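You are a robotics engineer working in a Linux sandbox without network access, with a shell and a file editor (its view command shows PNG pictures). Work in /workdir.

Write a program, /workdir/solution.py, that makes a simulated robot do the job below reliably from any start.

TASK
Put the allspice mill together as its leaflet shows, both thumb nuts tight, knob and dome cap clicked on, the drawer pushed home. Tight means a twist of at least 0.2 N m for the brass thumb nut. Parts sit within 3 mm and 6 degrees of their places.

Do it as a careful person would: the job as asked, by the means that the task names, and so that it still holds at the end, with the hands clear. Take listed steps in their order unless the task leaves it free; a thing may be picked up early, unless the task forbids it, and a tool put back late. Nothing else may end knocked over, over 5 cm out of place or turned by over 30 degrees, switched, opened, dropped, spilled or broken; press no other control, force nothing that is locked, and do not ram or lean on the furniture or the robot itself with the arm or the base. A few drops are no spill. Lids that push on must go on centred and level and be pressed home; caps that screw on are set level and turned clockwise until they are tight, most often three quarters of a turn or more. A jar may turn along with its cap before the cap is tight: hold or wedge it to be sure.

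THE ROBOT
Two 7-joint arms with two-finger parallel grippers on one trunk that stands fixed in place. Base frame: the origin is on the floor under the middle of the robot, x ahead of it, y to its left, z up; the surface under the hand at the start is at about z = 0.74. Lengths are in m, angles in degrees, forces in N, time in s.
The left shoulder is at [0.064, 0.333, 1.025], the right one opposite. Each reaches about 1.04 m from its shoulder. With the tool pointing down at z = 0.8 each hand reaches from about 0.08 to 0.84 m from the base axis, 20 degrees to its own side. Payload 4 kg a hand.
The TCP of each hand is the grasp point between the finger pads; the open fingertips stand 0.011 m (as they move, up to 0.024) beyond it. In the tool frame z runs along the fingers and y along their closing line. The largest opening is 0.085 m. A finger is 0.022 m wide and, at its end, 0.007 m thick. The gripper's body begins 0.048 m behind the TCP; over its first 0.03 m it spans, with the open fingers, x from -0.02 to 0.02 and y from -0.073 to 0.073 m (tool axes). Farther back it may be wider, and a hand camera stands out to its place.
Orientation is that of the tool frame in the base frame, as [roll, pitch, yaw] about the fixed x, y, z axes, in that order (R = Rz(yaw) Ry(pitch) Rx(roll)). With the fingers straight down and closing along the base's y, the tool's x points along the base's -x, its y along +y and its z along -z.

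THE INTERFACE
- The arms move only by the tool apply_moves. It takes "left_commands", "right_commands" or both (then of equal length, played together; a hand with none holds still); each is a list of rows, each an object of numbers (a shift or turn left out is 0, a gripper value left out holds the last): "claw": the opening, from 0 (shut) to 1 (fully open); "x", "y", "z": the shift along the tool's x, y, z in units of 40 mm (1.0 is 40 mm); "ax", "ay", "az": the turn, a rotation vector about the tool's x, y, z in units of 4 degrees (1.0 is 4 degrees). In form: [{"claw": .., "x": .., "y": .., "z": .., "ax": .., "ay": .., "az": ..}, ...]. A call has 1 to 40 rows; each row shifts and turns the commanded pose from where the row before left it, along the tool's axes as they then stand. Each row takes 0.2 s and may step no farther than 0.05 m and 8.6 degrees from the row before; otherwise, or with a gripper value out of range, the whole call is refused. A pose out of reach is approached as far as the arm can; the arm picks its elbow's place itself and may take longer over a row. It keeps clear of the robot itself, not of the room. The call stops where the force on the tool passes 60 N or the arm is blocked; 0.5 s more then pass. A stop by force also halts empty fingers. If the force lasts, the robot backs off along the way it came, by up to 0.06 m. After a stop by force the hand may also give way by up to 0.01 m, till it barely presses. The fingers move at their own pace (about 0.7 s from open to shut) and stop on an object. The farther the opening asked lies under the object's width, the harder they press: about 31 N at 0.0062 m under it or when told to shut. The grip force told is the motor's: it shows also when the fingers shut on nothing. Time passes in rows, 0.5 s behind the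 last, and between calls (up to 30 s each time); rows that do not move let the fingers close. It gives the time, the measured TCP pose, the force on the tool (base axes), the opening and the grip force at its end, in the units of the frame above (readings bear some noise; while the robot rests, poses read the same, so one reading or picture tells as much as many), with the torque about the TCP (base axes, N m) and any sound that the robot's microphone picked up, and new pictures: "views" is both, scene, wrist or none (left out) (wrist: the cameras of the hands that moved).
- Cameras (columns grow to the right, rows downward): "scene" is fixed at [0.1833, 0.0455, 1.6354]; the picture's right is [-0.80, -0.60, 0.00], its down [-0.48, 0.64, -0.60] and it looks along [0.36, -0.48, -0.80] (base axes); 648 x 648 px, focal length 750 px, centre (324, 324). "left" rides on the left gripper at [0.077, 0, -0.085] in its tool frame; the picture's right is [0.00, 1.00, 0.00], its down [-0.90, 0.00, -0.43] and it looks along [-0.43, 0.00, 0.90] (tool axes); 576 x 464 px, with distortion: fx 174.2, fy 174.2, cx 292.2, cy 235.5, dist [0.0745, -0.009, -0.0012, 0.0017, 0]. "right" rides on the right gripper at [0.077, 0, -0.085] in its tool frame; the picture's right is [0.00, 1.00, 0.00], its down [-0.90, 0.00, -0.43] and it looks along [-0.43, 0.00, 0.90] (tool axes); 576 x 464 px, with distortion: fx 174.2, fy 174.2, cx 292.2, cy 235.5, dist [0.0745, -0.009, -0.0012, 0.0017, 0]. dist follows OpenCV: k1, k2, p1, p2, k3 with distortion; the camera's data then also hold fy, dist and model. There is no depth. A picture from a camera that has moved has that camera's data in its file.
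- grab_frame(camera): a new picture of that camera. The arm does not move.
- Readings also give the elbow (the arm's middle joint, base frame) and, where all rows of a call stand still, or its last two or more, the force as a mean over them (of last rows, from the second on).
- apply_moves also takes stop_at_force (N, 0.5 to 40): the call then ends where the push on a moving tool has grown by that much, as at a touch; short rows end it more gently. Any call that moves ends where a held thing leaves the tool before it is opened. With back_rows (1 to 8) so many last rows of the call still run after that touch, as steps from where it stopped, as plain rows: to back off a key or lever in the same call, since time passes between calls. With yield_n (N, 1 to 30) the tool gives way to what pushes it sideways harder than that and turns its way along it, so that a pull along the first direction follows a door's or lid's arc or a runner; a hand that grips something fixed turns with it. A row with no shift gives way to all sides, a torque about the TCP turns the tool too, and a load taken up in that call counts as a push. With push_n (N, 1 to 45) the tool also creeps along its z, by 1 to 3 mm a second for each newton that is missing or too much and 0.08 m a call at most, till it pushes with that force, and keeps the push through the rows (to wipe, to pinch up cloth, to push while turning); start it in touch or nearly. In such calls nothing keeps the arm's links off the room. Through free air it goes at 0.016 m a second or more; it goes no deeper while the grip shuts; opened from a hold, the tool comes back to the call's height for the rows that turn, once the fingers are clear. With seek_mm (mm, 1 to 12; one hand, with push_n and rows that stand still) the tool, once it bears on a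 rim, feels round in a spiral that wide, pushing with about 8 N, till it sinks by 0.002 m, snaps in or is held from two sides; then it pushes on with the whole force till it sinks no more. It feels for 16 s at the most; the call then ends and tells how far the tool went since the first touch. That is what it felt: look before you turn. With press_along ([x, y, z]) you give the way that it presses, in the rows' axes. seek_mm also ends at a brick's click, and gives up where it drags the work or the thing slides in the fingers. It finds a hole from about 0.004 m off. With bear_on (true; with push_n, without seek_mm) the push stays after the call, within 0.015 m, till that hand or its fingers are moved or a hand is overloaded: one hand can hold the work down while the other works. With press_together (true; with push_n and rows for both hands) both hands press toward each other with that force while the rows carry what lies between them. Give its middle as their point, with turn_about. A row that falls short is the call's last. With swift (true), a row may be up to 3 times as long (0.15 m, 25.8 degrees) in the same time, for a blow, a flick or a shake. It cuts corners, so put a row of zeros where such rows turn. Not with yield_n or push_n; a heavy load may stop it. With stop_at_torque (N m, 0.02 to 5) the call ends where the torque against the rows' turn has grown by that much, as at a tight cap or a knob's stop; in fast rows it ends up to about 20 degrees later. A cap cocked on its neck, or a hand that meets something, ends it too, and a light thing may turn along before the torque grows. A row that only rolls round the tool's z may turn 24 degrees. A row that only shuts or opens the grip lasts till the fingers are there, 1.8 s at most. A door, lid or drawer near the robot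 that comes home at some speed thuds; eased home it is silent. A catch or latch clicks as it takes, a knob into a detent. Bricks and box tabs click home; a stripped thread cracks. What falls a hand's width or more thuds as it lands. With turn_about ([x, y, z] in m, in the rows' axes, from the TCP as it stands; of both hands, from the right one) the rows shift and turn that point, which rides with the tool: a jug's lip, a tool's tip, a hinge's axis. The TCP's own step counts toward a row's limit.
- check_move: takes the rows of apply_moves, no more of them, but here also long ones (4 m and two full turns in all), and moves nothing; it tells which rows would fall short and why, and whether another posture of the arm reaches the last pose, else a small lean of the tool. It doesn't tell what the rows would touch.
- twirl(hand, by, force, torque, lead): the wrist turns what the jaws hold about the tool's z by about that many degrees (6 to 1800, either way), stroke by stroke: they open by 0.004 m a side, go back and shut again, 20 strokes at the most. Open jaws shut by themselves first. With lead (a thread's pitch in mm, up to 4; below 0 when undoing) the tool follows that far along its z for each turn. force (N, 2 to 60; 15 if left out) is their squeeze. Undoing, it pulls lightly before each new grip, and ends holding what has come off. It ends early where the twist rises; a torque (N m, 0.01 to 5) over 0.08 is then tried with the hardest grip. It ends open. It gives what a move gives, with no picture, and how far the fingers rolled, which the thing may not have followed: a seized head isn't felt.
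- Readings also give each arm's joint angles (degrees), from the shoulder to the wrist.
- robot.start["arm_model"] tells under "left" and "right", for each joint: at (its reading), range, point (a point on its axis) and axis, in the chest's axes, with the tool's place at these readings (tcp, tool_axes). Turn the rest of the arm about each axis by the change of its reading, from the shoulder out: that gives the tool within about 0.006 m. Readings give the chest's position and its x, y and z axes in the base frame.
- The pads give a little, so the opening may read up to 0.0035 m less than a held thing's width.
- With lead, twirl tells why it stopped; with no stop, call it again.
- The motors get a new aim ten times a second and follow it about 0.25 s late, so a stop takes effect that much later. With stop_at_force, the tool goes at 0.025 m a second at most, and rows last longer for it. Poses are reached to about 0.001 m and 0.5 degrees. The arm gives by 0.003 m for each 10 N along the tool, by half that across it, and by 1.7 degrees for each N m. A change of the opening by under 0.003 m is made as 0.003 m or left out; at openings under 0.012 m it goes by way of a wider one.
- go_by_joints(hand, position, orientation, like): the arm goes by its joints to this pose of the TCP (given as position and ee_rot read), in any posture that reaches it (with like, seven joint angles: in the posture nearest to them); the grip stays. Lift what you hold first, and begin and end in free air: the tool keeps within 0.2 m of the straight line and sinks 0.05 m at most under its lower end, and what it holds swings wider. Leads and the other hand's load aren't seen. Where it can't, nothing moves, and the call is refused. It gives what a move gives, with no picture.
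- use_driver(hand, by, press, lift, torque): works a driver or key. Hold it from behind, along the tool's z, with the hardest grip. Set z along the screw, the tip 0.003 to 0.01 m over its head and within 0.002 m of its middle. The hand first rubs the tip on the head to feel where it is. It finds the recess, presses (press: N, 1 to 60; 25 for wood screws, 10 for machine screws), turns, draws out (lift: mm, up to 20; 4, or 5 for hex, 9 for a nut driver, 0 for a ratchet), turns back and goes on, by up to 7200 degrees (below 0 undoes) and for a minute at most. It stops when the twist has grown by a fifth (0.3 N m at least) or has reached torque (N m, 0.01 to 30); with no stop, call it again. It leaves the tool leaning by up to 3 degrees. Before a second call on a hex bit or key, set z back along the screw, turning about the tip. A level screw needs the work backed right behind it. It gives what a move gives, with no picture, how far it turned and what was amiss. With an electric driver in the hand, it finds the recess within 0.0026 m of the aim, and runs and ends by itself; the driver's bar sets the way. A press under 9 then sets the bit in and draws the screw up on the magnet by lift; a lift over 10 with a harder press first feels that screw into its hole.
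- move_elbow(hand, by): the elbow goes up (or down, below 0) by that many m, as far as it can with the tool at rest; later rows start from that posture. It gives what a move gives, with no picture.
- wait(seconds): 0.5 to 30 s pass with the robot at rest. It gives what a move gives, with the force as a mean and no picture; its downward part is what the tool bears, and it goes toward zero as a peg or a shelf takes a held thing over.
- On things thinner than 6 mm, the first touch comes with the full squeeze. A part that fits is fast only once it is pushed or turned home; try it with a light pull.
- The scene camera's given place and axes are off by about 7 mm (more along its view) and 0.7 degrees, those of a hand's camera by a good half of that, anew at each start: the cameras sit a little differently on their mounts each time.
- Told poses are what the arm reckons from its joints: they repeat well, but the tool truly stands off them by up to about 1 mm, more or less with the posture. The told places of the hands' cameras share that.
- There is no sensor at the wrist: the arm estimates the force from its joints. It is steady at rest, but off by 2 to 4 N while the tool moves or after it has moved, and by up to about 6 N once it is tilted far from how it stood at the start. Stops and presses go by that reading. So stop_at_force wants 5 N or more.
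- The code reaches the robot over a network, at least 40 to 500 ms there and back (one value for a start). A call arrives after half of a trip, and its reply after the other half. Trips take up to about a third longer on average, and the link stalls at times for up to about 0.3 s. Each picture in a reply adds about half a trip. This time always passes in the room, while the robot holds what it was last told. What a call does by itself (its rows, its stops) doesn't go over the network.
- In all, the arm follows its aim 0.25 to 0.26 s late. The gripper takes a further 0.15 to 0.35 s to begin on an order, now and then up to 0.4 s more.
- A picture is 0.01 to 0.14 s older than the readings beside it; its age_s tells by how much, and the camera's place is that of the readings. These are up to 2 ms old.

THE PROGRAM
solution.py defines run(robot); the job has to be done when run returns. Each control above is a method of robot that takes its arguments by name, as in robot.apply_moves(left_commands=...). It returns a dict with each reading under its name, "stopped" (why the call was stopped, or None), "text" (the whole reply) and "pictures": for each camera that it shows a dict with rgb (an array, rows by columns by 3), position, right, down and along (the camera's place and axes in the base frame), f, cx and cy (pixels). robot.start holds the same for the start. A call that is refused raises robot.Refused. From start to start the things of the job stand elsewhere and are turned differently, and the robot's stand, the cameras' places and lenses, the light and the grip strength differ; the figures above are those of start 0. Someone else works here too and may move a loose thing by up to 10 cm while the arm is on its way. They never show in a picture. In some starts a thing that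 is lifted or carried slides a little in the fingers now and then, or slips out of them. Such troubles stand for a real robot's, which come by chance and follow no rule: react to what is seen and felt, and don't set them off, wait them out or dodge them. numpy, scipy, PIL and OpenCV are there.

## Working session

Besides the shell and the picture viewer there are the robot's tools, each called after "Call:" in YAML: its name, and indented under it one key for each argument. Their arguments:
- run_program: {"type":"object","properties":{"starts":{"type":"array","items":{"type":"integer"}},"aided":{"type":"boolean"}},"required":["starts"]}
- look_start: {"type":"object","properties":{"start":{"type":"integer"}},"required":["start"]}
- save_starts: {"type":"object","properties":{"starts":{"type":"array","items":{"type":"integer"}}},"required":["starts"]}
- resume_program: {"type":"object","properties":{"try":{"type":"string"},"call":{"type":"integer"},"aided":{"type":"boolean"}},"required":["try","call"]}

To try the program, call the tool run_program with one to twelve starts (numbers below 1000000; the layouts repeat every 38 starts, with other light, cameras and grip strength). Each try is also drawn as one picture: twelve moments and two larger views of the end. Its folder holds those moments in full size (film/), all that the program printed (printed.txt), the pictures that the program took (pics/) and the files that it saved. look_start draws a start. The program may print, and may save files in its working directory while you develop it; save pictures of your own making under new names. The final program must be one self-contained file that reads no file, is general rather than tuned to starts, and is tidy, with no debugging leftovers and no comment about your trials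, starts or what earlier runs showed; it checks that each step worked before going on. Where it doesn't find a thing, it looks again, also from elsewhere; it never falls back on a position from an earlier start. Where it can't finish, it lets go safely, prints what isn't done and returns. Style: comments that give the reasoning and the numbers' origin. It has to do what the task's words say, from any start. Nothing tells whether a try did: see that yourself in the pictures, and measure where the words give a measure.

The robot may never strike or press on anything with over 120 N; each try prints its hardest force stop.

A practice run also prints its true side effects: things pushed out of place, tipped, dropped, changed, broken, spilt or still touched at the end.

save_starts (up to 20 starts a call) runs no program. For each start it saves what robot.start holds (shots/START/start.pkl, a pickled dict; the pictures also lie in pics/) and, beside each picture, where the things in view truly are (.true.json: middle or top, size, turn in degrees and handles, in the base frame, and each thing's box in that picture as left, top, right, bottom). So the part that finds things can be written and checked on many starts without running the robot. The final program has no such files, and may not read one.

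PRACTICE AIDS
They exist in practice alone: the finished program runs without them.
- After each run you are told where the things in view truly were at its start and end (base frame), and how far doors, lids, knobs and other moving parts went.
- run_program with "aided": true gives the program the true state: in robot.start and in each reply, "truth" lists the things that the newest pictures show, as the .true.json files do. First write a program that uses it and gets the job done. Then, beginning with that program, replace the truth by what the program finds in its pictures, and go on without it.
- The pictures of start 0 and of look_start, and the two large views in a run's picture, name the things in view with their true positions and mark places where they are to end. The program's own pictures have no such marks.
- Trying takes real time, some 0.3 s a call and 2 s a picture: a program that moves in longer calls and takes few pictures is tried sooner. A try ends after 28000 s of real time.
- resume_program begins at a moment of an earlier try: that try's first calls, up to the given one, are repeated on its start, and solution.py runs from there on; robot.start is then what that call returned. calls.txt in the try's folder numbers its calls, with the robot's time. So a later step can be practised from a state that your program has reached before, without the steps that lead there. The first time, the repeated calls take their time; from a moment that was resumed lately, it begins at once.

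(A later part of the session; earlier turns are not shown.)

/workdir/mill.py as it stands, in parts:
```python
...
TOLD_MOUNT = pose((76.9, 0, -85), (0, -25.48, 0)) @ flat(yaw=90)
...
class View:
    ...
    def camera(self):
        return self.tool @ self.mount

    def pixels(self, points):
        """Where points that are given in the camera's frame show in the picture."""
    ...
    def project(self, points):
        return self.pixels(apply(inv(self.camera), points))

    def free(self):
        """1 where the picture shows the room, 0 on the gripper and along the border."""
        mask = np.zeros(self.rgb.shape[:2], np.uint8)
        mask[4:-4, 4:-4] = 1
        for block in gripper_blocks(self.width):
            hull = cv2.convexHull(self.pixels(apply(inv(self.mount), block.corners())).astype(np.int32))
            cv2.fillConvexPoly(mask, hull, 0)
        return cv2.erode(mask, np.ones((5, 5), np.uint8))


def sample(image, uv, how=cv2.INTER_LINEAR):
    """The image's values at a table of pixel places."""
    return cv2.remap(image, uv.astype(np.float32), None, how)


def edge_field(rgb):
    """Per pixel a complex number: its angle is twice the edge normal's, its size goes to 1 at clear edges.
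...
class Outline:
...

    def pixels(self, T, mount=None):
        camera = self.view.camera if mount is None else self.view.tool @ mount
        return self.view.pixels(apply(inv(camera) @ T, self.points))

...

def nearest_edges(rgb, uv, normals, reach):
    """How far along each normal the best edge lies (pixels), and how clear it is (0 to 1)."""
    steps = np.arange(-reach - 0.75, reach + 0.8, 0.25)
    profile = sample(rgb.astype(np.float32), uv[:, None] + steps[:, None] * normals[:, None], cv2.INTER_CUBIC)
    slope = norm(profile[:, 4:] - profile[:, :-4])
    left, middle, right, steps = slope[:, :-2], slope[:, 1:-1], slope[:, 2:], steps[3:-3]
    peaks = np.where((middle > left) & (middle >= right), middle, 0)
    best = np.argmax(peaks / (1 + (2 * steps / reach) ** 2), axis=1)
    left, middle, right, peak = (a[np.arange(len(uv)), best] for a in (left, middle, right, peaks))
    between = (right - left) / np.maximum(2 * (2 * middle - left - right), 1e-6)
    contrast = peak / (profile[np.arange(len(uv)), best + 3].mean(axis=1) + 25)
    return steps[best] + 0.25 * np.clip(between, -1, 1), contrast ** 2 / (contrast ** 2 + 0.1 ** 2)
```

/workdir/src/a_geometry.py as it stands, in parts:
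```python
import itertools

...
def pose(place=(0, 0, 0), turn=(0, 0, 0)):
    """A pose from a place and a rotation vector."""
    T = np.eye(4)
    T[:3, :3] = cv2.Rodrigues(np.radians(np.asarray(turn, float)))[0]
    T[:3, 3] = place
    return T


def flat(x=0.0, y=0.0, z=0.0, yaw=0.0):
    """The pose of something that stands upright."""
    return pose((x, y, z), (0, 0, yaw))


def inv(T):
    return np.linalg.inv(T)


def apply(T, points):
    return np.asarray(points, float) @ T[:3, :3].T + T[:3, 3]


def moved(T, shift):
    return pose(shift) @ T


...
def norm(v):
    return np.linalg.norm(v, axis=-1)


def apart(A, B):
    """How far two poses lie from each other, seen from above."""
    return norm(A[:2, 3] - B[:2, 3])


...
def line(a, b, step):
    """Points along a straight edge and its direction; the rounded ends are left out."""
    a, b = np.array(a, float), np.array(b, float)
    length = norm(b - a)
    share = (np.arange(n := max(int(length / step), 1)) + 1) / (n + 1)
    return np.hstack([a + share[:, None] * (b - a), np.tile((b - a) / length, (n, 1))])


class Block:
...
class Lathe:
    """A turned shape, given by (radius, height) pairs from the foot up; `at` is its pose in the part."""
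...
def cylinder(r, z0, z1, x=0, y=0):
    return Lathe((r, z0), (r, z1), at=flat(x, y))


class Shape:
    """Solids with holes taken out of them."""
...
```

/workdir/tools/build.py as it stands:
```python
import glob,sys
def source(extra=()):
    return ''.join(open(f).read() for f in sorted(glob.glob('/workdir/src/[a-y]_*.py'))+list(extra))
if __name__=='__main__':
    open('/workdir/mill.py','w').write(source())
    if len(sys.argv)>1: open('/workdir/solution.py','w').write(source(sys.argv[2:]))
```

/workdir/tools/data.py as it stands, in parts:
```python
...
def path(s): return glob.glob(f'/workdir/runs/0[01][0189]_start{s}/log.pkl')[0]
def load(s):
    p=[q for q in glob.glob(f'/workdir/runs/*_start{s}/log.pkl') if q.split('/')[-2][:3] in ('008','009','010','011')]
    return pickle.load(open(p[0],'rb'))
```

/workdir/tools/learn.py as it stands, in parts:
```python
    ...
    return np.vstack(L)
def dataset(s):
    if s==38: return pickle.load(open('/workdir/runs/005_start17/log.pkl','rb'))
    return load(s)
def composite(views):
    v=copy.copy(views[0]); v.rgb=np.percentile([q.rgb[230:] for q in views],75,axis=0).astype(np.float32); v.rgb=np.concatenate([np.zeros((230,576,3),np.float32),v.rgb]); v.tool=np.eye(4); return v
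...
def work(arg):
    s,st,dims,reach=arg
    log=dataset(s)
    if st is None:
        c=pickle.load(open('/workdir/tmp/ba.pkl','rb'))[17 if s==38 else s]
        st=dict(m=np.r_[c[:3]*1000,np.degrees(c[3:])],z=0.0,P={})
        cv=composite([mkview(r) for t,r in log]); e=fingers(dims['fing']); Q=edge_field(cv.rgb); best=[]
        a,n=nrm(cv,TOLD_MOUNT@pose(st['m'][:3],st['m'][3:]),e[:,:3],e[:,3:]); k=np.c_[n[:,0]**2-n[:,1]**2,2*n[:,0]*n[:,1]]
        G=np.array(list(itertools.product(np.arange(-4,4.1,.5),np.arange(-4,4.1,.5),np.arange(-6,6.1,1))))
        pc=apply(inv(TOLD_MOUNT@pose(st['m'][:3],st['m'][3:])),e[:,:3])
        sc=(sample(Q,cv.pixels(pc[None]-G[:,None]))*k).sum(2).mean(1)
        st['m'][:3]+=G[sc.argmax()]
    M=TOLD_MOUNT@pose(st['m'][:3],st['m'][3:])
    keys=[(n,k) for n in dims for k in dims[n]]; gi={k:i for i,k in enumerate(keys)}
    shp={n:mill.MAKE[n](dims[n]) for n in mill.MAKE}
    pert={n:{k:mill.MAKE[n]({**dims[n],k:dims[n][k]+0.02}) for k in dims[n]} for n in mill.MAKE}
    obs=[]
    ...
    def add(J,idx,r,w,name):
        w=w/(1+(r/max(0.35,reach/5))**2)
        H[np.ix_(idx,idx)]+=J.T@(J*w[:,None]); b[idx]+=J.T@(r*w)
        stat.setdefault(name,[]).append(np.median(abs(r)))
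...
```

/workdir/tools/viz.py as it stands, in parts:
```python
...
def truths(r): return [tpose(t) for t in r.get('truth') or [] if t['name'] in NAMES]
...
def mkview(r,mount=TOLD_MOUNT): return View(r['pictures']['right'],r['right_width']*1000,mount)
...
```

View /workdir/tmp/a.png

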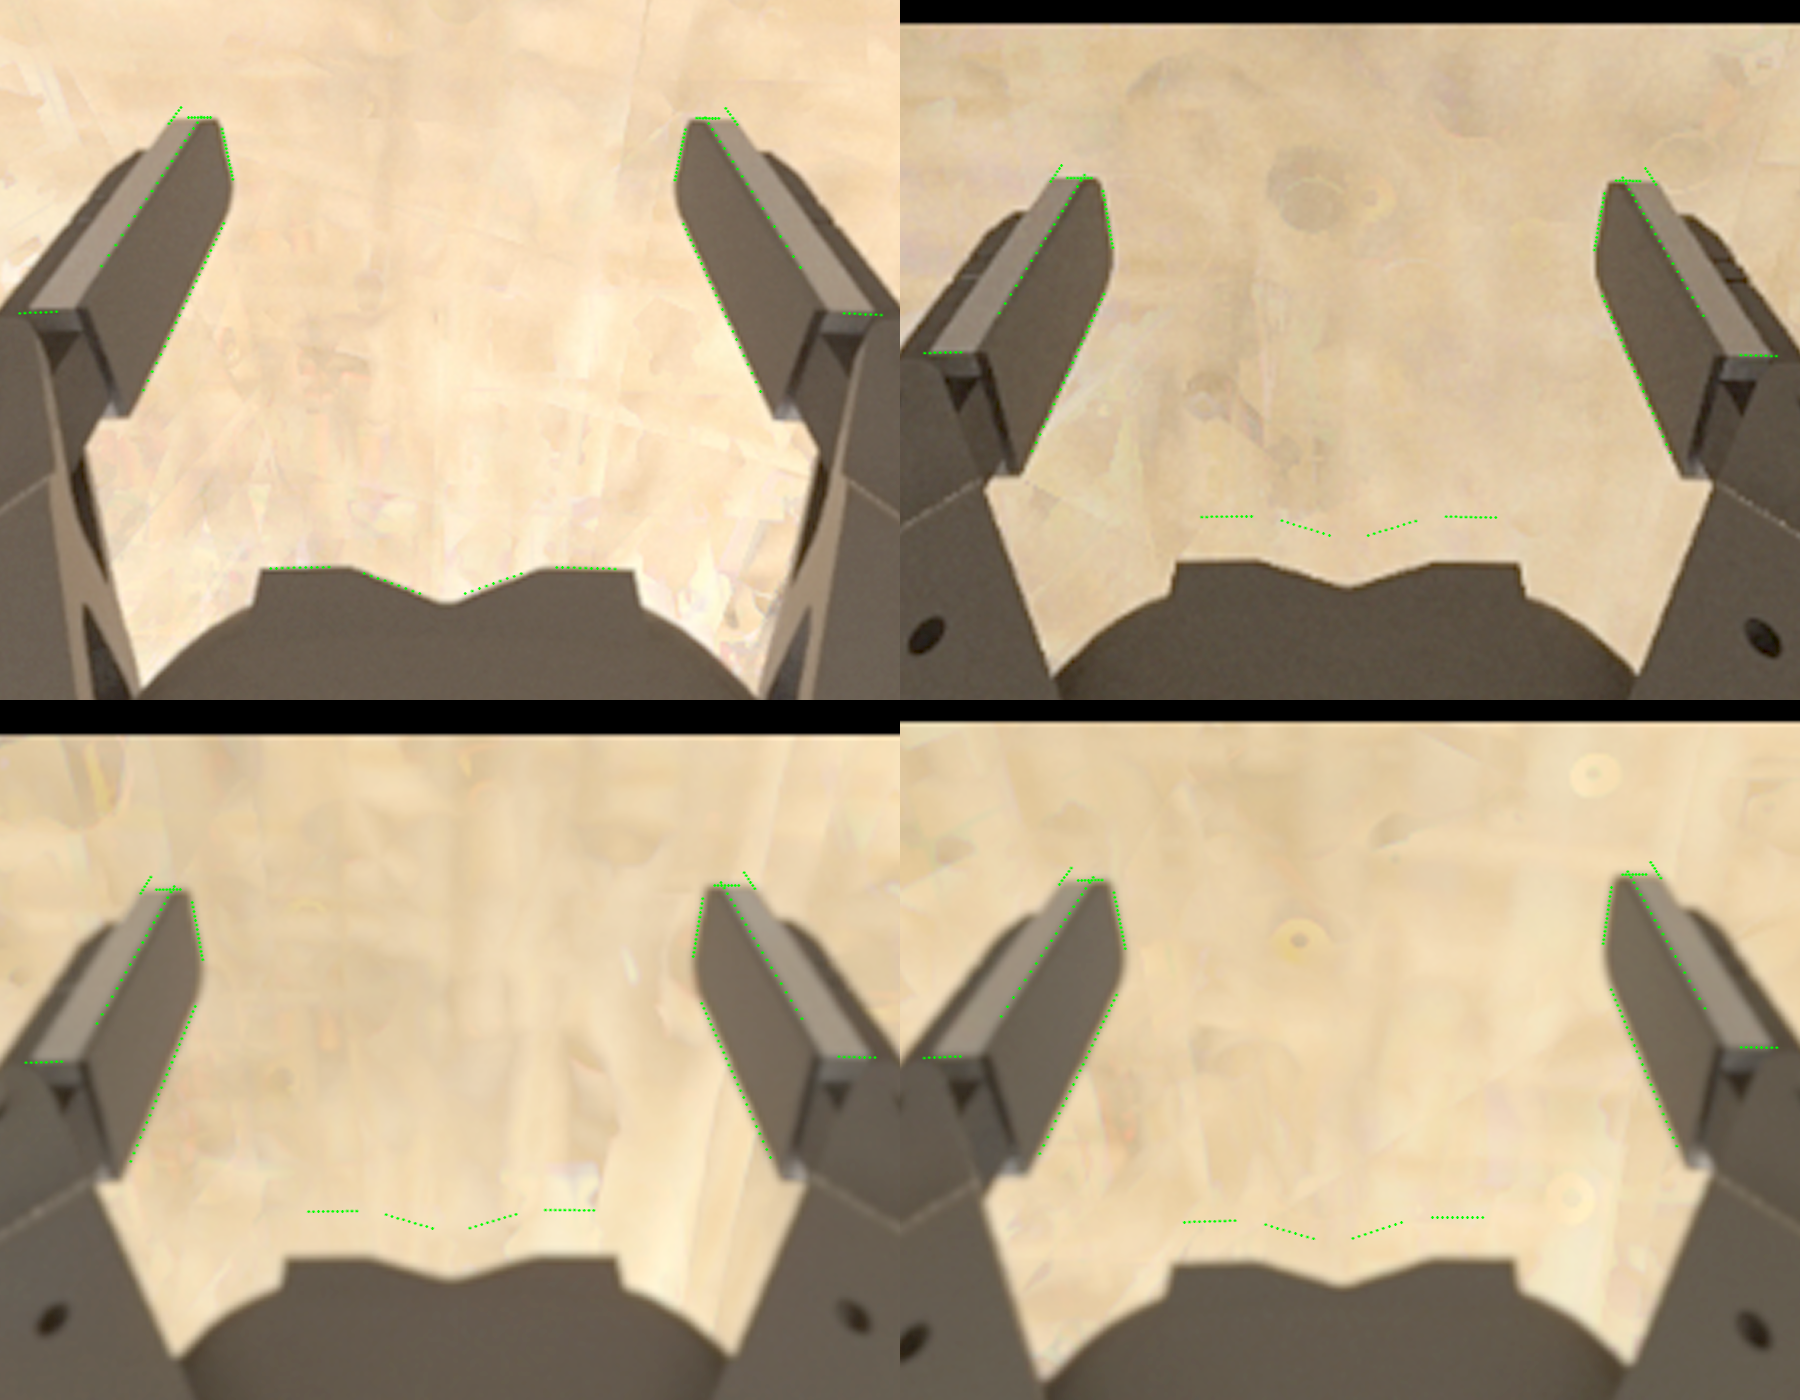

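```bash
cd /workdir; export OMP_NUM_THREADS=1 OPENBLAS_NUM_THREADS=1
cat > tmp/g5.py <<'E'
import sys; sys.path.insert(0,'/workdir/tools')
from learn import *
from scipy.optimize import least_squares
D=pickle.load(open('/workdir/tmp/dims.pkl','rb')); O=[]
for s in range(38):
    st=D['S'][s]; M=TOLD_MOUNT@pose(st['m'][:3],st['m'][3:]); cv=composite([mkview(r,M) for t,r in load(s)])
    g=cv.rgb.mean(2); prof=[]
    for u in range(230,355):
        col=g[350:460,u]; th=(np.median(col[:8])+np.min(col))/2
        i=np.argmax(col<th); prof.append((u,350+i-1+(col[i-1]-th)/(col[i-1]-col[i]+1e-6)))
    prof=np.array(prof); c=cv.pixels(apply(inv(M),[30,0,-62]))[0]
    mid=prof[abs(prof[:,0]-c)<12]; apex=mid[mid[:,1].argmax()]
    fl=prof[(abs(prof[:,0]-apex[0])>36)&(abs(prof[:,0]-apex[0])<44)]
    O.append((cv,M,apex,fl.mean(0)))
for k in (2,3):
    o=least_squares(lambda x:[cv.pixels(apply(inv(M),[x[0],0,x[1]]))[1]-q[k-2][1] for cv,M,*q in O],[28,-60],loss='cauchy')
    print(o.x,np.std(o.fun))
cv,M,a,f=O[17]
print([cv.pixels(apply(inv(M),[o.x[0],y,o.x[1]])) for y in (0,5,6,7,12,13,14)],a,f)
E
python3 tmp/g5.py
```

```text
[ 10.37 -51.27] 16.071624495723846
[  9.36 -48.9 ] 16.355719990512704
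[array([288.27, 415.11]), array([306.91, 415.24]), array([310.65, 415.29]), array([314.38, 415.35]), array([333.13, 415.76]), array([336.9 , 415.86]), array([340.67, 415.97])] [289.   426.36] [289.   415.41]
```

```bash
cd /workdir; export OMP_NUM_THREADS=1 OPENBLAS_NUM_THREADS=1
cat >> tmp/g5.py <<'E'
for s,(cv,M,a,f) in enumerate(O): print(s,a,f,M[:3,3],round(o.fun[s],1))
E
python3 tmp/g5.py | tail -38 | cut -c1-90
```

```text
0 [296.   380.68] [296.   374.08] [ 77.3   -1.1  -81.56] 7.6
1 [296.   358.59] [296.   355.66] [ 78.45  -0.93 -91.23] -2.3
2 [305.   359.52] [305.   354.87] [ 77.52  -4.35 -89.06] -0.8
3 [287.   364.54] [287.   358.72] [ 77.57   1.77 -88.32] 0.4
4 [294.   356.56] [294.   368.42] [ 81.54  -0.18 -92.54] -16.4
5 [302.   373.43] [302.   366.67] [ 74.36  -2.62 -84.23] -0.1
6 [285.   357.14] [285.   402.75] [ 75.93   2.59 -89.85] -50.6
7 [296.   379.09] [296.   371.77] [ 74.56  -0.38 -80.07] 7.9
8 [287.   366.62] [287.   362.63] [ 80.96   1.05 -86.4 ] 7.1
9 [296.   399.43] [296.   390.71] [ 73.51  -1.2  -76.2 ] 4.9
10 [289.   402.25] [289.  381.6] [ 76.64   3.37 -96.01] -48.0
11 [295.   381.69] [295.   374.05] [ 73.37  -0.6  -81.53] 0.3
12 [283.   360.77] [283.   355.63] [ 76.1    3.1  -88.31] -0.1
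13 [284.   359.25] [284.   357.12] [ 81.24   3.04 -91.75] -3.1
14 [282.   364.66] [282.   358.05] [ 71.12   3.28 -83.95] 1.1
15 [299.   384.21] [299.   376.83] [ 74.14  -1.32 -78.95] 7.2
16 [296.   372.76] [296.   366.21] [ 77.63  -1.99 -86.16] -0.3
17 [289.   426.36] [289.   415.41] [ 74.39   1.09 -72.51] -0.3
18 [300.   367.69] [300.   360.94] [ 74.37  -2.14 -85.44] 0.6
19 [296.   372.52] [296.  366.2] [ 79.01  -1.72 -86.43] 0.0
20 [290.   362.22] [290.   356.32] [ 76.5    0.29 -88.43] 0.0
21 [300.   395.09] [300.   386.25] [ 71.24  -2.26 -76.5 ] 6.6
22 [299.   375.81] [299.   368.94] [ 77.53  -2.27 -84.35] 0.1
23 [289.   368.62] [289.   363.06] [ 79.46   0.49 -88.85] -0.7
24 [301.   383.38] [301.   376.04] [ 76.49  -2.25 -82.73] -0.4
25 [298.   378.67] [298.   371.75] [ 76.06  -1.91 -83.86] -0.4
26 [294.   372.98] [294.   366.53] [ 78.45  -0.04 -86.36] 0.3
27 [324.   418.96] [284.   412.98] [ 75.63  -5.23 -92.56] -70.4
28 [297.   374.62] [297.   367.88] [ 76.02  -1.36 -84.81] 0.2
29 [294.   376.11] [294.   369.73] [ 78.62  -1.28 -83.07] 8.0
30 [281.   372.19] [281.   366.09] [ 78.28   4.34 -87.45] 0.4
31 [294.   376.52] [294.   369.63] [ 76.57  -0.26 -84.79] -0.1
32 [299.  369.7] [299.   364.98] [ 81.27  -2.33 -85.93] 7.3
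33 [282. 395.] [282.   386.58] [ 74.76   2.31 -79.52] -0.6
34 [292.  378.3] [292.   371.27] [ 75.85   0.04 -81.51] 8.4
35 [285.   381.49] [285.   374.15] [ 74.78   2.39 -82.56] 0.3
36 [271.   386.61] [278.08 378.58] [ 72.01   5.45 -79.8 ] -2.0
37 [296.   373.32] [296.   366.64] [ 76.6   -1.   -85.37] 0.1
```

```bash
cd /workdir; export OMP_NUM_THREADS=1 OPENBLAS_NUM_THREADS=1
python3 - <<'E'
import pickle
s=open('tools/learn.py').read()
a=s.index('FING='); b=s.index('def dataset')
s=s[:a]+'''FING=dict(fa=-10.55,fb=10.15,fc=8.7,fy=1.3,fr=-27.5,ff=9.4,fg=-48.9,fv=-51.0,fw=-49.2)
def fingers(d):
    y=42.55; L=[]
    for s in (1,-1):
        L+=[line((d['fa'],s*y,-25),(d['fa'],s*y,5),1.2),line((-7,s*y,d['fb']),(7,s*y,d['fb']),1.0),line((d['fc'],s*(y+1),d['fb']),(d['fc'],s*(y+6),d['fb']),.6),
            line((11,s*(y+d['fy']),-25),(11,s*(y+d['fy']),5),1.5),line((11,s*(y+2),d['fr']),(11,s*(y+7),d['fr']),.6),
            line((d['ff'],s*9,d['fg']),(d['ff'],s*14.5,d['fg']),.4),line((d['ff'],s*1.5,d['fv']),(d['ff'],s*6.5,d['fw']),.5)]
    return np.vstack(L)
'''+s[b:]
s=s.replace("np.arange(-4,4.1,.5),np.arange(-4,4.1,.5),np.arange(-6,6.1,1)","np.arange(-4,4.1,.5),np.arange(-6,6.1,.5),np.arange(-8,8.1,.5)")
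open('tools/learn.py','w').write(s)
D=pickle.load(open('tmp/dims.pkl','rb')); pickle.dump(D,open('tmp/dims_old.pkl','wb')); D['S']={}; D['dims']['fing']={}; pickle.dump(D,open('tmp/dims.pkl','wb'))
E
timeout 570 python3 tools/learn.py 2,2,2,1.5,1.5 | tail -17;  python3 - <<'E'
import pickle,numpy as np
np.set_printoptions(precision=2,suppress=True,linewidth=170)
D=pickle.load(open('/workdir/tmp/dims.pkl','rb')); O=pickle.load(open('/workdir/tmp/dims_old.pkl','rb'))
for s in range(39): st=D['S'][s]; print(s,st['m'],round(st['z'],2),round(np.median(abs(st['fr'])),2),round(np.percentile(abs(st['fr']),90),2),st['m'][:3]-O['S'][s]['m'][:3])
E
```

```text
4 38 step 0.22 {'box': 0.35, 'burr': 0.28, 'hopper': 0.38, 'nut': 0.28, 'ring': 0.25, 'bush': 0.24, 'cap': 0.25, 'knob': 0.26, 'crank': 0.36, 'bridge': 0.28, 'spindle': 0.3, 'drawer': 0.28, 'fing': 0.11}
box {'bx': 69.35, 'by': 69.62, 'bh': 10.37, 'wx': 59.48, 'w0': -57.55, 'w1': 57.85, 'sz': 53.95, 'sx': 65.91, 's0': -62.97, 's1': 62.92, 'top': 67.75, 'cr': 24.17, 'ch': 74.73, 'px': 52.01, 'pr': 5.65, 'pz': 114.15, 'tr': 2.8, 'tz': 132.44, 'ci': 21.07, 'slot': 2.97, 'hr': 2.78, 'hy': 10.18, 'ox': 26.85, 'oz': 53.0}
burr {'r': 19.66, 'h': 20.26, 'l': 24.03, 'w': 2.99, 'z': 6.49, 'i': 16.59, 'i0': 13.97}
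hopper {'r': 28.1, 'h': 46.45, 'i': 25.99}
nut {'r0': 7.96, 'z': 4.78, 'r': 12.89, 'h': 14.05, 'i': 3.21}
ring {'r': 16.92, 'z': 0.87, 'h': 13.87, 'i': 4.43}
bush {'s': 5.46, 'z': 7.82, 'r': 9.28, 'h': 19.68, 'i': 4.36}
cap {'r0': 8.67, 'r1': 8.61, 'z': 12.26, 'r2': 6.75, 'h': 18.0}
knob {'k0': 8.43, 'k1': 11.26, 'k2': 12.02, 'k3': 12.38, 'k4': 11.89, 'k5': 10.44, 'h': 28.0}
crank {'x': 9.76, 'y': 9.68, 'h': 13.94, 'l': 73.48, 'w': 7.48, 'a1': 4.8, 'r': 2.44, 't': 19.23, 'p': 71.99, 'q': 3.22}
bridge {'x': 65.86, 'y': 12.03, 'z': 0.33, 'h': 7.98, 'p': 52.04, 'r': 3.5, 'm': 6.52}
spindle {'e1': 11.17, 'e2': 12.39, 'e3': 5.59, 'e4': 33.33, 'e5': 3.86, 'e6': 92.51, 'e7': 2.84, 'e8': 106.51, 'e9': 2.57, 'ea': 118.66}
drawer {'x': 25.84, 'd0': -33.57, 'd2': 54.07, 'h': 39.27, 'f': 28.67, 'g0': 0.4, 'g': 39.82, 'i': 22.98, 'd4': 51.18, 'fl': 3.86, 'n0': 4.68, 'n1': 8.1, 'n2': 8.97, 'n3': 8.92, 'n4': 5.13, 'n5': 18.62, 'nz': 22.22}
fing {'fa': -10.57, 'fb': 10.08, 'fc': 8.72, 'fy': 1.54, 'fr': -27.08, 'ff': 9.84, 'fg': -48.96, 'fv': -50.69, 'fw': -49.35}
[-0.07  0.53  0.15 -0.05  0.03 -0.01 -0.72] [2.38 1.92 5.39 0.27 0.21 0.28 0.44]
[[ 1.13 -3.15 12.48 -0.34 -0.02 -0.05 -0.85]
 [ 1.12 -3.14 12.47 -0.33 -0.03 -0.07 -0.59]]
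0 [-1.15 -0.97  1.13  0.03  0.01  0.51] -0.77 0.08 0.22 [-0.05  0.88 -1.8 ]
1 [-1.    1.3  -6.35  0.31 -0.01  0.21] -0.29 0.09 0.24 [-0.07  0.02 -0.06]
2 [-4.41  1.18 -3.89 -0.54  0.07  0.06] 0.02 0.07 0.19 [-0.06 -0.01  0.05]
3 [ 1.8   0.89 -3.38  0.07  0.04 -0.12] 0.15 0.11 0.32 [ 0.03  0.07 -0.1 ]
4 [-0.1  -0.92 -8.95 -0.27 -0.08  0.52] -1.62 0.12 0.38 [ 0.08  0.03 -0.15]
5 [-2.68  1.96  1.92  0.04  0.13  0.29] -0.74 0.07 0.22 [-0.06  0.    0.14]
6 [ 2.64  2.99 -3.98  0.16 -0.12  0.12] -1.09 0.09 0.25 [ 0.05  0.02 -0.02]
7 [-0.39  1.05  3.74 -0.37 -0.31  0.07] -0.75 0.19 0.4 [-0.01  1.05 -1.72]
8 [ 1.26 -1.69 -5.55 -0.08  0.09 -0.53] -0.83 0.14 0.32 [ 0.21  1.37 -2.54]
9 [-1.25  0.13  8.54 -0.    0.37 -0.11] -0.48 0.15 0.32 [-0.05  0.85 -0.87]
10 [ 3.47  5.12 -9.91 -0.59  0.18  0.1 ] -1.78 0.11 0.24 [ 0.09  0.15 -0.09]
11 [-0.47  1.75  4.7   0.01 -0.25 -0.05] -0.19 0.08 0.24 [0.13 0.06 0.05]
12 [ 3.17  2.22 -2.65 -0.14 -0.29  0.1 ] -0.76 0.08 0.22 [ 0.07  0.07 -0.01]
13 [ 3.06 -1.03 -8.04 -0.24 -0.12 -0.1 ] -0.8 0.06 0.19 [ 0.03 -0.02 -0.07]
14 [ 3.25  4.92  3.24 -0.33 -0.08 -0.31] -2.08 0.12 0.45 [-0.03  0.16 -0.19]
15 [-1.37  0.73  5.13 -0.3   0.13  0.32] -0.43 0.17 0.35 [-0.06  0.84 -1.51]
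16 [-2.01 -0.19 -1.18  0.01  0.5  -0.08] -0.6 0.12 0.32 [-0.02 -0.03  0.18]
17 [ 1.13 -3.15 12.48 -0.34 -0.02 -0.05] -0.85 0.08 0.24 [ 0.04 -0.03  0.13]
18 [-2.18  2.54  0.68 -0.14  0.13  0.38] -0.61 0.08 0.18 [-0.05  0.07 -0.01]
19 [-1.79 -1.37 -2.21 -0.26  0.42 -0.57] -0.56 0.09 0.26 [-0.07 -0.08 -0.01]
20 [ 0.29  1.84 -2.87 -0.05  0.11 -0.27] -0.72 0.15 0.26 [0.   0.   0.06]
21 [-2.41  2.37  8.99  0.42 -0.03 -0.35] 0.12 0.08 0.19 [-0.15  0.92 -1.12]
22 [-2.31 -0.89  0.32 -0.54  0.3   0.14] -0.52 0.07 0.23 [-0.05 -0.04  0.01]
23 [ 0.58 -0.75 -4.48  0.34  0.41 -0.35] -1.03 0.11 0.26 [ 0.09 -0.1   0.09]
24 [-2.29 -0.66  2.39 -0.03 -0.36  0.19] -0.59 0.13 0.26 [-0.05 -0.05  0.17]
25 [-1.92  0.26  1.55  0.1  -0.04 -0.33] -0.81 0.13 0.29 [-0.01 -0.01  0.15]
26 [-0.06 -0.81 -1.93  0.03 -0.08  0.13] -1.02 0.15 0.26 [-0.02 -0.01 -0.03]
27 [-5.3   4.51 -6.29 -0.15  0.03  0.32] -0.18 0.12 0.26 [-0.07  0.12 -0.01]
28 [-1.38  0.71  0.59  0.11 -0.11 -0.07] -0.78 0.07 0.2 [-0.02 -0.    0.04]
29 [-1.35 -1.33 -0.98 -0.06  0.36 -0.46] -0.86 0.08 0.22 [-0.07  1.05 -1.98]
30 [ 4.47 -0.17 -2.9   0.7   0.04  0.56] -0.65 0.14 0.36 [ 0.13  0.03 -0.1 ]
31 [-0.31  0.15  0.46  0.16  0.02  0.31] -0.8 0.13 0.32 [-0.05 -0.05  0.12]
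32 [-2.22 -2.18 -5.08  0.02 -0.25 -0.18] -0.94 0.14 0.34 [ 0.1   1.37 -2.36]
33 [ 2.32 -0.41  6.15  0.21  0.24 -0.24] -0.49 0.12 0.34 [0.01 0.01 0.28]
34 [ 0.05  0.48  1.68  0.13 -0.06 -0.11] -0.68 0.09 0.23 [ 0.01  1.03 -1.93]
35 [ 2.44  0.85  3.12  0.26 -0.25 -0.04] -0.9 0.14 0.33 [ 0.06 -0.01  0.01]
36 [ 5.59  2.02  7.4  -0.32 -0.02 -0.26] -1.18 0.11 0.34 [ 0.14 -0.16  0.6 ]
37 [-1.03  0.42 -0.14  0.02  0.13  0.12] -0.55 0.1 0.29 [-0.02 -0.01  0.07]
38 [ 1.12 -3.14 12.47 -0.33 -0.03 -0.07] -0.59 0.08 0.21 [ 0.03 -0.05  0.1 ]
```

```bash
cd /workdir; cp src/b_parts.py tools/b_parts_learn.py; cp mill.py tools/mill_learn.py
cat > src/b_parts.py <<'E'


# ---------------------------------------------------------------------------
# The mill's parts, as measured in the hand camera's pictures. z = 0 is a part's foot.
# ---------------------------------------------------------------------------

def around(half):
    return -half, half


POST = 52  # the two posts stand this far from the middle, along the box's x; the drawer side is its -y
PIN = 72  # from the crank's square hole to the pin for the knob, along the crank's x

SHAPES = dict(
    box=Shape(Block(around(69.5), around(69.5), (0, 10)),
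              Block(around(59.5), around(57.7), (10, 53.7)),
              Block(around(65.9), around(62.9), (53.7, 67.5)),
              cylinder(24.2, 67.5, 74.4),
              *[cylinder(5.7, 67.5, 113.9, x) for x in around(POST)],
              *[cylinder(2.8, 113.9, 132.2, x) for x in around(POST)],
              holes=[cylinder(21, 67.5, 76), Block(around(30), around(3.2), (67.5, 76)),
                     *[cylinder(2.8, 56, 67.5, 0, y) for y in (-10.2, 0, 10.2)],
                     Block(around(26.9), (-57.7, 30), (10, 53))]),
    burr=Shape(cylinder(19.7, 0, 20), Block(around(24), around(3), (0, 6.2)), holes=[Lathe((14, 0), (16.6, 20))]),
    spindle=Shape(cylinder(2.5, 0, 11), Lathe((12.4, 11), (5.6, 33)), cylinder(3.9, 33, 92),
                  Block(around(2.9), around(2.9), (92, 106)), cylinder(2.55, 106, 118)),
    hopper=Shape(cylinder(28.1, 0, 46.1), holes=[cylinder(26, 0, 46.1)]),
    bridge=Shape(Block(around(65.9), around(12), (0, 7.7)),
                 holes=[cylinder(6.5, 0, 7.7), *[cylinder(3.5, 0, 7.7, x) for x in around(POST)]]),
    nut=Shape(cylinder(8, 0, 4.5), cylinder(12.9, 4.5, 13.8), holes=[cylinder(3.2, 0, 13.8)]),
    bush=Shape(cylinder(5.8, 0, 7.6), cylinder(9.3, 7.6, 19.4), holes=[cylinder(4.35, 0, 19.4)]),
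    ring=Shape(cylinder(16.9, 0.5, 13.6), holes=[cylinder(4.4, 0, 13.6)]),
    crank=Shape(Block(around(9.75), around(9.75), (0, 13.6)), Block((9.75, 73.5), around(7.5), (0, 4.5)),
                cylinder(7.5, 0, 4.5, 73.5), cylinder(2.45, 4.5, 19, PIN),
                holes=[Block(around(3.25), around(3.25), (0, 13.6))]),
    cap=Shape(Lathe((8.7, 0), (8.6, 12), (6.7, 16.7), (0.5, 17.8))),
    knob=Shape(Lathe((8.4, 0), (11.3, 5.7), (12, 11.7), (12.4, 17.7), (11.9, 22.7), (10.4, 26.2), (0.5, 27.8))),
    drawer=Shape(Block(around(25.8), (-27, 54), (0, 39)), Block(around(28.7), (-33.5, -27), (0, 39.5)),
                 Lathe((4.7, 0), (8.1, 7), (9, 11), (8.9, 15), (5.1, 18), (0.5, 18.8), at=pose((0, -33.5, 22), (90, 0, 0))),
                 holes=[Block(around(23), (-27, 51.2), (3.6, 39))]),
)
E
cat > src/d_fit.py <<'E'


def refine(sights, x, spread, reaches=(2, 1.5, 1.5, 1.25)):
    """Shift the numbers x until the drawn edges lie on the pictures' edges.

    `sights` are (picture, weight, draw) with draw(x) giving pixels and a second set of pixels a little farther
    along each edge. `spread` tells how far each number is likely to lie from zero."""
    x = np.array(x, float)
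    for reach in reaches:
        rows, misses, weights = [], [], []
        for rgb, weight, draw in sights:
            uv, farther = draw(x)
            normals = (farther - uv)[:, ::-1] * (1, -1) / np.maximum(norm(farther - uv), 1e-9)[:, None]
            miss, clear = nearest_edges(rgb, uv, normals, reach)
            rows.append(np.array([np.sum((draw(x + d)[0] - uv) * normals, axis=1) / 0.01
                                  for d in np.eye(len(x)) * 0.01]).T)
            misses.append(miss)
            weights.append(weight * clear)
        J, miss, weight = np.vstack(rows), np.concatenate(misses), np.concatenate(weights)
        prior, step = (0.5 / np.asarray(spread, float)) ** 2, np.zeros(len(x))
        for tolerance in (1.0, 0.5, 0.35, 0.35):  # pixels; edges that miss by more count less and less
            w = weight / (1 + ((miss - J @ step) / tolerance) ** 2)
            step = np.linalg.solve(J.T @ (J * w[:, None]) + np.diag(prior), J.T @ (w * miss) - prior * x)
        x += step
    return x


def agreement(field, uv, normals):
    """Mean match (-1 to 1) of the edge field with edges at these pixels; uv may hold many tries in its rows."""
    doubled = np.stack([normals[..., 0] ** 2 - normals[..., 1] ** 2, 2 * normals[..., 0] * normals[..., 1]], -1)
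    return np.mean(np.sum(sample(field, uv) * doubled, axis=-1), axis=-1)


def grid(*spans):
    """All combinations of values from (half range, step) pairs."""
    return np.array(list(itertools.product(*[np.arange(-(n := int(half / step)), n + 1) * step for half, step in spans])))


def on_table(T, x):
    """T shifted by x[0], x[1] and turned about its upright by x[2]."""
    return moved(T, (x[0], x[1], 0)) @ flat(yaw=x[2])


def fit(outlines, T, reach=0.0, turn=0.0):
    """The pose near T, at its height, in which a thing's outlines match best, and how well they do."""
    outlines = [o for o in outlines if len(o.points) >= 8]
    if not outlines:
        return T, 0.0
    step = min(o.scale for o in outlines)
    shares = np.array([o.share / o.scale ** 2 for o in outlines])
    shares /= shares.sum()
    shifts = np.c_[(g := grid((reach, step), (reach, step))), np.zeros(len(g))]
    turn_step = np.degrees(1.5 * step / norm(outlines[0].points[:, :2]).max())
    best = -1.0, T
    for (yaw,) in grid((turn, turn_step)):
        turned = T @ flat(yaw=yaw)
        scores = sum(share * o.score(turned, shifts) for o, share in zip(outlines, shares))
        if scores.max() > best[0]:
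            best = scores.max(), moved(turned, shifts[scores.argmax()])
    T = best[1]
    sights = [(o.view.rgb, 1.0, lambda x, o=o: o.draw(on_table(T, x))) for o in outlines]
    T = on_table(T, refine(sights, np.zeros(3), (3, 3, 5 if turn else 0.001)))
    return T, float(sum(share * o.score(T)[0] for o, share in zip(outlines, shares)))


def finger_edges():
    """Edges of the open pads and of the palm's notch, in the tool frame: the camera's own calibration target."""
    edges = []
    for s in (-1, 1):
        y = s * 42.55
        edges += [line((-10.57, y, -25), (-10.57, y, 5), 1.2), line((-7, y, 10.08), (7, y, 10.08), 1.0),
                  line((8.72, y + s, 10.08), (8.72, y + 6 * s, 10.08), 0.6),
                  line((11, y + 1.54 * s, -25), (11, y + 1.54 * s, 5), 1.5),
                  line((11, y + 2 * s, -27.08), (11, y + 7 * s, -27.08), 0.6),
                  line((9.84, 9 * s, -48.96), (9.84, 14.5 * s, -48.96), 0.4),
                  line((9.84, 1.5 * s, -50.69), (9.84, 6.5 * s, -49.35), 0.5)]
    return np.vstack(edges)


def mount_of(x):
    return TOLD_MOUNT @ pose(x[:3], x[3:6])


MOUNT_SPREAD = (3, 3, 6, 0.3, 0.3, 0.3)  # mm and degrees, from the stated tolerance of the camera's mount


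def finger_sight(views):
    """The open fingers as a sight for `refine`, and the camera's offset that they give by themselves."""
    view, edges = views[0], finger_edges()
    # The fingers stand still while the room passes behind them, so the brighter values make a clean background.
    rgb = np.sort([v.rgb for v in views], axis=0)[3 * len(views) // 4]

    def draw(x):
        back = inv(mount_of(x))
        return [view.pixels(apply(back, edges[:, :3] + along * edges[:, 3:])) for along in (0, 0.1)]

    field, x = edge_field(rgb), np.zeros(6)
    for blur, spans in ((2.0, [(10, 1), (10, 1), (22, 1.5)]), (0.7, [(2, 0.4), (2, 0.4), (3, 0.5)])):
        uv, farther = draw(x)
        normals = (farther - uv)[:, ::-1] * (1, -1) / norm(farther - uv)[:, None]
        points, shifts = apply(inv(mount_of(x)), edges[::2, :3]), grid(*spans)
        soft = cv2.GaussianBlur(field, None, blur)
        scores = np.concatenate([agreement(soft, view.pixels(points - part[:, None]), normals[::2])
                                 for part in np.array_split(shifts, 20)])
        x[:3] += shifts[scores.argmax()]
    sight = rgb, 3.0, draw
    return sight, refine([sight], x, MOUNT_SPREAD)
E
python3 - <<'E'
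s=open('/workdir/src/c_camera.py').read()
a=s.index('    def pixels(self, T, mount=None):'); b=s.index('def nearest_edges')
s=s[:a]+'''    def draw(self, T, mount=None):
        """The points' pixels with the shape at T, and pixels a little farther along each edge."""
        seen = inv(self.view.camera if mount is None else self.view.tool @ mount) @ T
        return [self.view.pixels(apply(seen, self.points + along * self.along)) for along in (0, 0.1)]

    def score(self, T, shifts=np.zeros((1, 3))):
        """How well the picture's edges agree with the shape at T, for each of these shifts."""
        uv, farther = self.draw(T)
        normals = (farther - uv)[:, ::-1] * (1, -1) / np.maximum(norm(farther - uv), 1e-9)[:, None]
        some = slice(None, None, 1 + len(uv) // 150)
        points = apply(inv(self.view.camera) @ T, self.points[some])
        return agreement(self.view.field, self.view.pixels(points + (shifts @ self.view.camera[:3, :3])[:, None]), normals[some])


'''+s[b:]
s=s.replace('''    def free(self):''','''    @functools.cached_property
    def field(self):
        return edge_field(self.rgb)

    def free(self):''')
s=s.replace('''    profile = sample(rgb.astype(np.float32), uv[:, None] + steps[:, None] * normals[:, None], cv2.INTER_CUBIC)''','''    profile = sample(rgb.astype(np.float32), uv[:, None] + steps[:, None] * normals[:, None], cv2.INTER_CUBIC)''')
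open('/workdir/src/c_camera.py','w').write(s)
s=open('/workdir/src/a_geometry.py').read()
s=s.replace('import itertools','import functools\nimport itertools',1)
open('/workdir/src/a_geometry.py','w').write(s)
E
cat > src/e_search.py <<'E'


# ---------------------------------------------------------------------------
# Finding things on the table
# ---------------------------------------------------------------------------

CELL = 2.0  # mm; about what a pixel covers from the survey's height
BENCH = (150, 1030), (-950, 110)  # x and y of the table that is searched: what the right arm reaches


class Plan:
    """The pictures laid over each other as a plan of the table, cut at any height.

    Edges that lie at that height fall on each other and stay; all others smear."""

    def __init__(self, views, region=BENCH):
        self.views, self.masks = views, [v.free() for v in views]
        self.origin = np.array(region)[:, 0]
        self.size = tuple(int(np.ceil((hi - lo) / CELL / 4)) * 4 for lo, hi in region)
        self.cuts = {}

    def layers(self, z):
        """Each picture as it falls on the plane z, with weights that favour near and steep views."""
        xs, ys = (lo + CELL * (np.arange(0, n, 4) + 1.5) for lo, n in zip(self.origin, self.size))
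        points = np.dstack([*np.meshgrid(xs, ys), np.full((len(ys), len(xs)), z)])
        for view, mask in zip(self.views, self.masks):
            way = view.camera[:3, 3] - points
            weight = (way[..., 2] * 300 / norm(way) ** 2) ** 3 * (way @ view.camera[:3, 2] < -0.3 * norm(way))
            uv, weight = (cv2.resize(a.astype(np.float32), self.size) for a in (view.project(points), weight))
            yield sample(view.rgb, uv), weight * cv2.erode(sample(mask, uv, cv2.INTER_NEAREST), None)

    def cut(self, z):
        if z not in self.cuts:
            field, total = 0, 0.01
            for rgb, weight in self.layers(z):
                field, total = field + edge_field(rgb) * weight[..., None], total + weight
            self.cuts[z] = field / total[..., None]
        return self.cuts[z]

    def candidates(self, shape, foot, level, period, count):
        """Poses in which the edges that a shape shows from above at about this level match the cut there."""
        edges = shape.edges(np.array([0, 0, 1e4]), 1.0)
        edges = edges[np.abs(edges[:, 2] - level) < 7.5]
        half = int(shape.radius / CELL) + 2
        field = cv2.copyMakeBorder(cv2.GaussianBlur(self.cut(foot + level), None, 0.6), *[half] * 4, cv2.BORDER_CONSTANT)
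        best, yaws = np.full(self.size[::-1], -1, np.float32), np.zeros(self.size[::-1])
        for yaw in np.arange(0, period, 4) if period else [0]:
            points, along = apply(flat(yaw=yaw), edges[:, :3]), apply(flat(yaw=yaw), edges[:, 3:])
            stencil = np.zeros((2 * half + 1, 2 * half + 1, 2), np.float32)
            cells = np.round(points[:, 1::-1] / CELL).astype(int).T + half
            np.add.at(stencil, tuple(cells), np.c_[along[:, 1] ** 2 - along[:, 0] ** 2, -2 * along[:, 0] * along[:, 1]])
            score = cv2.matchTemplate(field, stencil / len(edges), cv2.TM_CCORR)
            yaws[score > best] = yaw
            best = np.maximum(best, score)
        found = []
        for _ in range(count):
            _, score, _, (i, j) = cv2.minMaxLoc(best)
            found.append((score, flat(*(self.origin + CELL * np.array([i, j])), foot, yaws[j, i])))
            cv2.circle(best, (i, j), 5, -1, -1)
        return found
E
python3 tools/build.py
cat > tmp/d1.py <<'E'
import sys; sys.path.insert(0,'/workdir/tools')
from viz import *
import time
from multiprocessing import Pool
D=pickle.load(open('/workdir/tmp/dims.pkl','rb'))
SPEC=dict(box=(0,68,180),burr=(0,20,0),hopper=(0,46,0),bridge=(23,8,180),nut=(0,14,0),bush=(0,20,0),ring=(0,14,0),crank=(0,8,360),cap=(0,14,0),knob=(0,20,0),drawer=(0,39,360))
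def work(s):
    log=load(s)[1:10]; t0=time.time()
    V=[mkview(r) for t,r in log]
    sight,x=finger_sight(V); t1=time.time()
    m=D['S'][s]['m']
    for v in V: v.mount=mount_of(m)
    P=Plan(V); TT={}
    for t,r in log:
        for n,T in truths(r): TT[n,round(T[0,3]),round(T[1,3])]=T
    out=f'{s} dm {x-m} '
    for n,(f,l,p) in SPEC.items():
        C=P.candidates(SHAPES[n],739.5+f,l,p,8)
        for k,T in TT.items():
            if k[0]==n:
                r=[i for i,(sc,c) in enumerate(C) if apart(c,T)<7]
                if not r: out+=f' {n}:MISS'
                elif r[0]>(n=='nut'): out+=f' {n}:{r[0]}({C[r[0]][0]:.2f}/{C[0][0]:.2f})'
    return out+f' t {t1-t0:.1f} {time.time()-t1:.1f}'
with Pool(2) as p:
    for o in p.imap(work,range(38)): print(o)
E
export OMP_NUM_THREADS=1 OPENBLAS_NUM_THREADS=1; python3 tmp/d1.py
```

```text
0 dm [ 0.06 -0.06  0.01 -0.04 -0.08 -0.07]  cap:3(0.58/0.81) knob:2(0.50/0.55) t 0.2 7.7
1 dm [-0.27 -0.27 -0.04 -0.14  0.07 -0.15]  cap:3(0.50/0.74) t 0.2 8.0
2 dm [-0.25 -0.03  0.05 -0.04  0.08 -0.09]  cap:3(0.52/0.78) knob:3(0.48/0.54) t 0.2 7.6
3 dm [-0.44 -0.1  -0.03 -0.05  0.12 -0.2 ]  cap:4(0.50/0.79) knob:1(0.50/0.53) t 0.2 8.0
4 dm [-0.19  0.34  0.08  0.16  0.03 -0.14]  crank:MISS cap:2(0.51/0.75) t 0.2 7.8
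5 dm [-0.19 -0.13  0.03 -0.09  0.06 -0.06]  cap:3(0.56/0.81) t 0.2 8.2
6 dm [-0.14 -0.19 -0.01 -0.12  0.03 -0.03]  ring:1(0.63/0.66) cap:3(0.48/0.74) knob:4(0.44/0.48) t 0.2 7.8
7 dm [-0.41  0.54 -0.06  0.36  0.16 -0.09]  crank:4(0.22/0.27) cap:3(0.54/0.81) knob:3(0.46/0.60) t 0.2 7.9
8 dm [-0.07  0.23 -0.03  0.13  0.   -0.08]  nut:2(0.60/0.68) crank:MISS cap:3(0.50/0.77) knob:2(0.55/0.63) t 0.2 7.8
9 dm [ 0.16  0.21 -0.04  0.15 -0.09  0.01]  crank:MISS cap:4(0.46/0.79) t 0.2 7.6
10 dm [ 0.    0.   -0.1   0.03 -0.05 -0.09]  cap:3(0.53/0.83) knob:1(0.47/0.48) t 0.2 6.9
11 dm [-0.25  0.05  0.01  0.03  0.12 -0.02]  crank:5(0.19/0.20) cap:3(0.53/0.67) knob:1(0.52/0.53) t 0.2 6.8
12 dm [-0.11 -0.02 -0.01 -0.01  0.03 -0.02]  cap:4(0.46/0.70) t 0.2 8.1
13 dm [-0.15 -0.01 -0.03  0.    0.05 -0.03]  crank:5(0.19/0.23) cap:3(0.54/0.76) t 0.2 8.0
14 dm [-0.24  0.42 -0.22  0.37  0.08 -0.08]  cap:4(0.45/0.79) t 0.2 7.9
15 dm [-0.22  0.41 -0.05  0.28  0.09 -0.06]  cap:3(0.49/0.77) knob:5(0.41/0.56) t 0.2 7.9
16 dm [ 0.38 -0.26  0.09 -0.2  -0.2  -0.01]  cap:3(0.53/0.76) t 0.2 7.9
17 dm [-0.17  0.19 -0.06  0.14  0.05 -0.07]  crank:7(0.18/0.22) cap:3(0.53/0.80) t 0.2 8.0
18 dm [-0.25 -0.03 -0.02 -0.02  0.07 -0.11]  crank:2(0.27/0.30) cap:3(0.49/0.75) t 0.2 7.9
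19 dm [-0.05 -0.03 -0.04 -0.    0.    0.01]  cap:4(0.47/0.75) knob:4(0.45/0.53) t 0.2 7.8
20 dm [-0.02 -0.24  0.1  -0.19 -0.01 -0.04]  cap:4(0.48/0.79) knob:3(0.46/0.55) t 0.2 7.8
21 dm [-0.02  0.04  0.    0.03  0.02  0.  ]  cap:3(0.54/0.74) knob:2(0.56/0.61) t 0.2 7.8
22 dm [-0.19  0.03  0.05 -0.01  0.03 -0.14]  cap:3(0.51/0.80) knob:2(0.48/0.53) t 0.2 7.0
23 dm [ 0.29 -0.26  0.02 -0.16 -0.16 -0.01]  cap:3(0.49/0.63) t 0.2 6.9
24 dm [-0.29 -0.21  0.08 -0.16  0.09 -0.11]  crank:2(0.25/0.29) cap:2(0.54/0.79) t 0.2 7.4
25 dm [ 0.04 -0.58  0.04 -0.36 -0.02  0.03]  crank:3(0.23/0.29) cap:2(0.53/0.74) knob:1(0.51/0.55) t 0.2 7.7
26 dm [-0.18  0.12  0.01  0.07  0.03 -0.11]  crank:1(0.20/0.21) cap:3(0.46/0.79) knob:5(0.44/0.54) t 0.2 8.1
27 dm [-0.24 -0.2   0.08 -0.15  0.08 -0.06]  crank:2(0.26/0.30) cap:3(0.60/0.77) t 0.2 8.0
28 dm [-0.05  0.05 -0.05  0.04  0.02  0.01]  cap:3(0.48/0.81) knob:1(0.51/0.51) t 0.2 8.2
29 dm [-0.1   0.31 -0.05  0.2   0.03 -0.  ]  crank:2(0.26/0.29) cap:3(0.52/0.79) knob:1(0.53/0.55) t 0.2 8.0
30 dm [-0.35  0.36 -0.03  0.23  0.12 -0.06]  crank:4(0.23/0.31) cap:4(0.44/0.78) t 0.2 8.0
31 dm [-0.33 -0.38  0.01 -0.24  0.1  -0.16]  crank:1(0.23/0.23) cap:3(0.49/0.77) t 0.2 7.9
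32 dm [-0.36  0.63 -0.02  0.36  0.14 -0.1 ]  cap:4(0.44/0.80) t 0.2 7.7
33 dm [ 0.12 -0.37  0.   -0.23 -0.04  0.09]  cap:2(0.49/0.67) t 0.2 7.8
34 dm [-0.06 -0.13  0.02 -0.09  0.   -0.05]  crank:1(0.21/0.22) cap:3(0.53/0.78) knob:3(0.47/0.57) t 0.2 7.2
35 dm [-0.15  0.24  0.03  0.13  0.05 -0.02]  cap:3(0.50/0.80) knob:3(0.46/0.49) t 0.2 7.1
36 dm [ 0.26 -0.27  0.07 -0.21 -0.11  0.13]  cap:3(0.55/0.83) knob:1(0.53/0.57) t 0.2 7.8
37 dm [-0.24 -0.16 -0.05 -0.08  0.08 -0.09]  cap:3(0.55/0.78) knob:3(0.45/0.54) t 0.2 8.0
```

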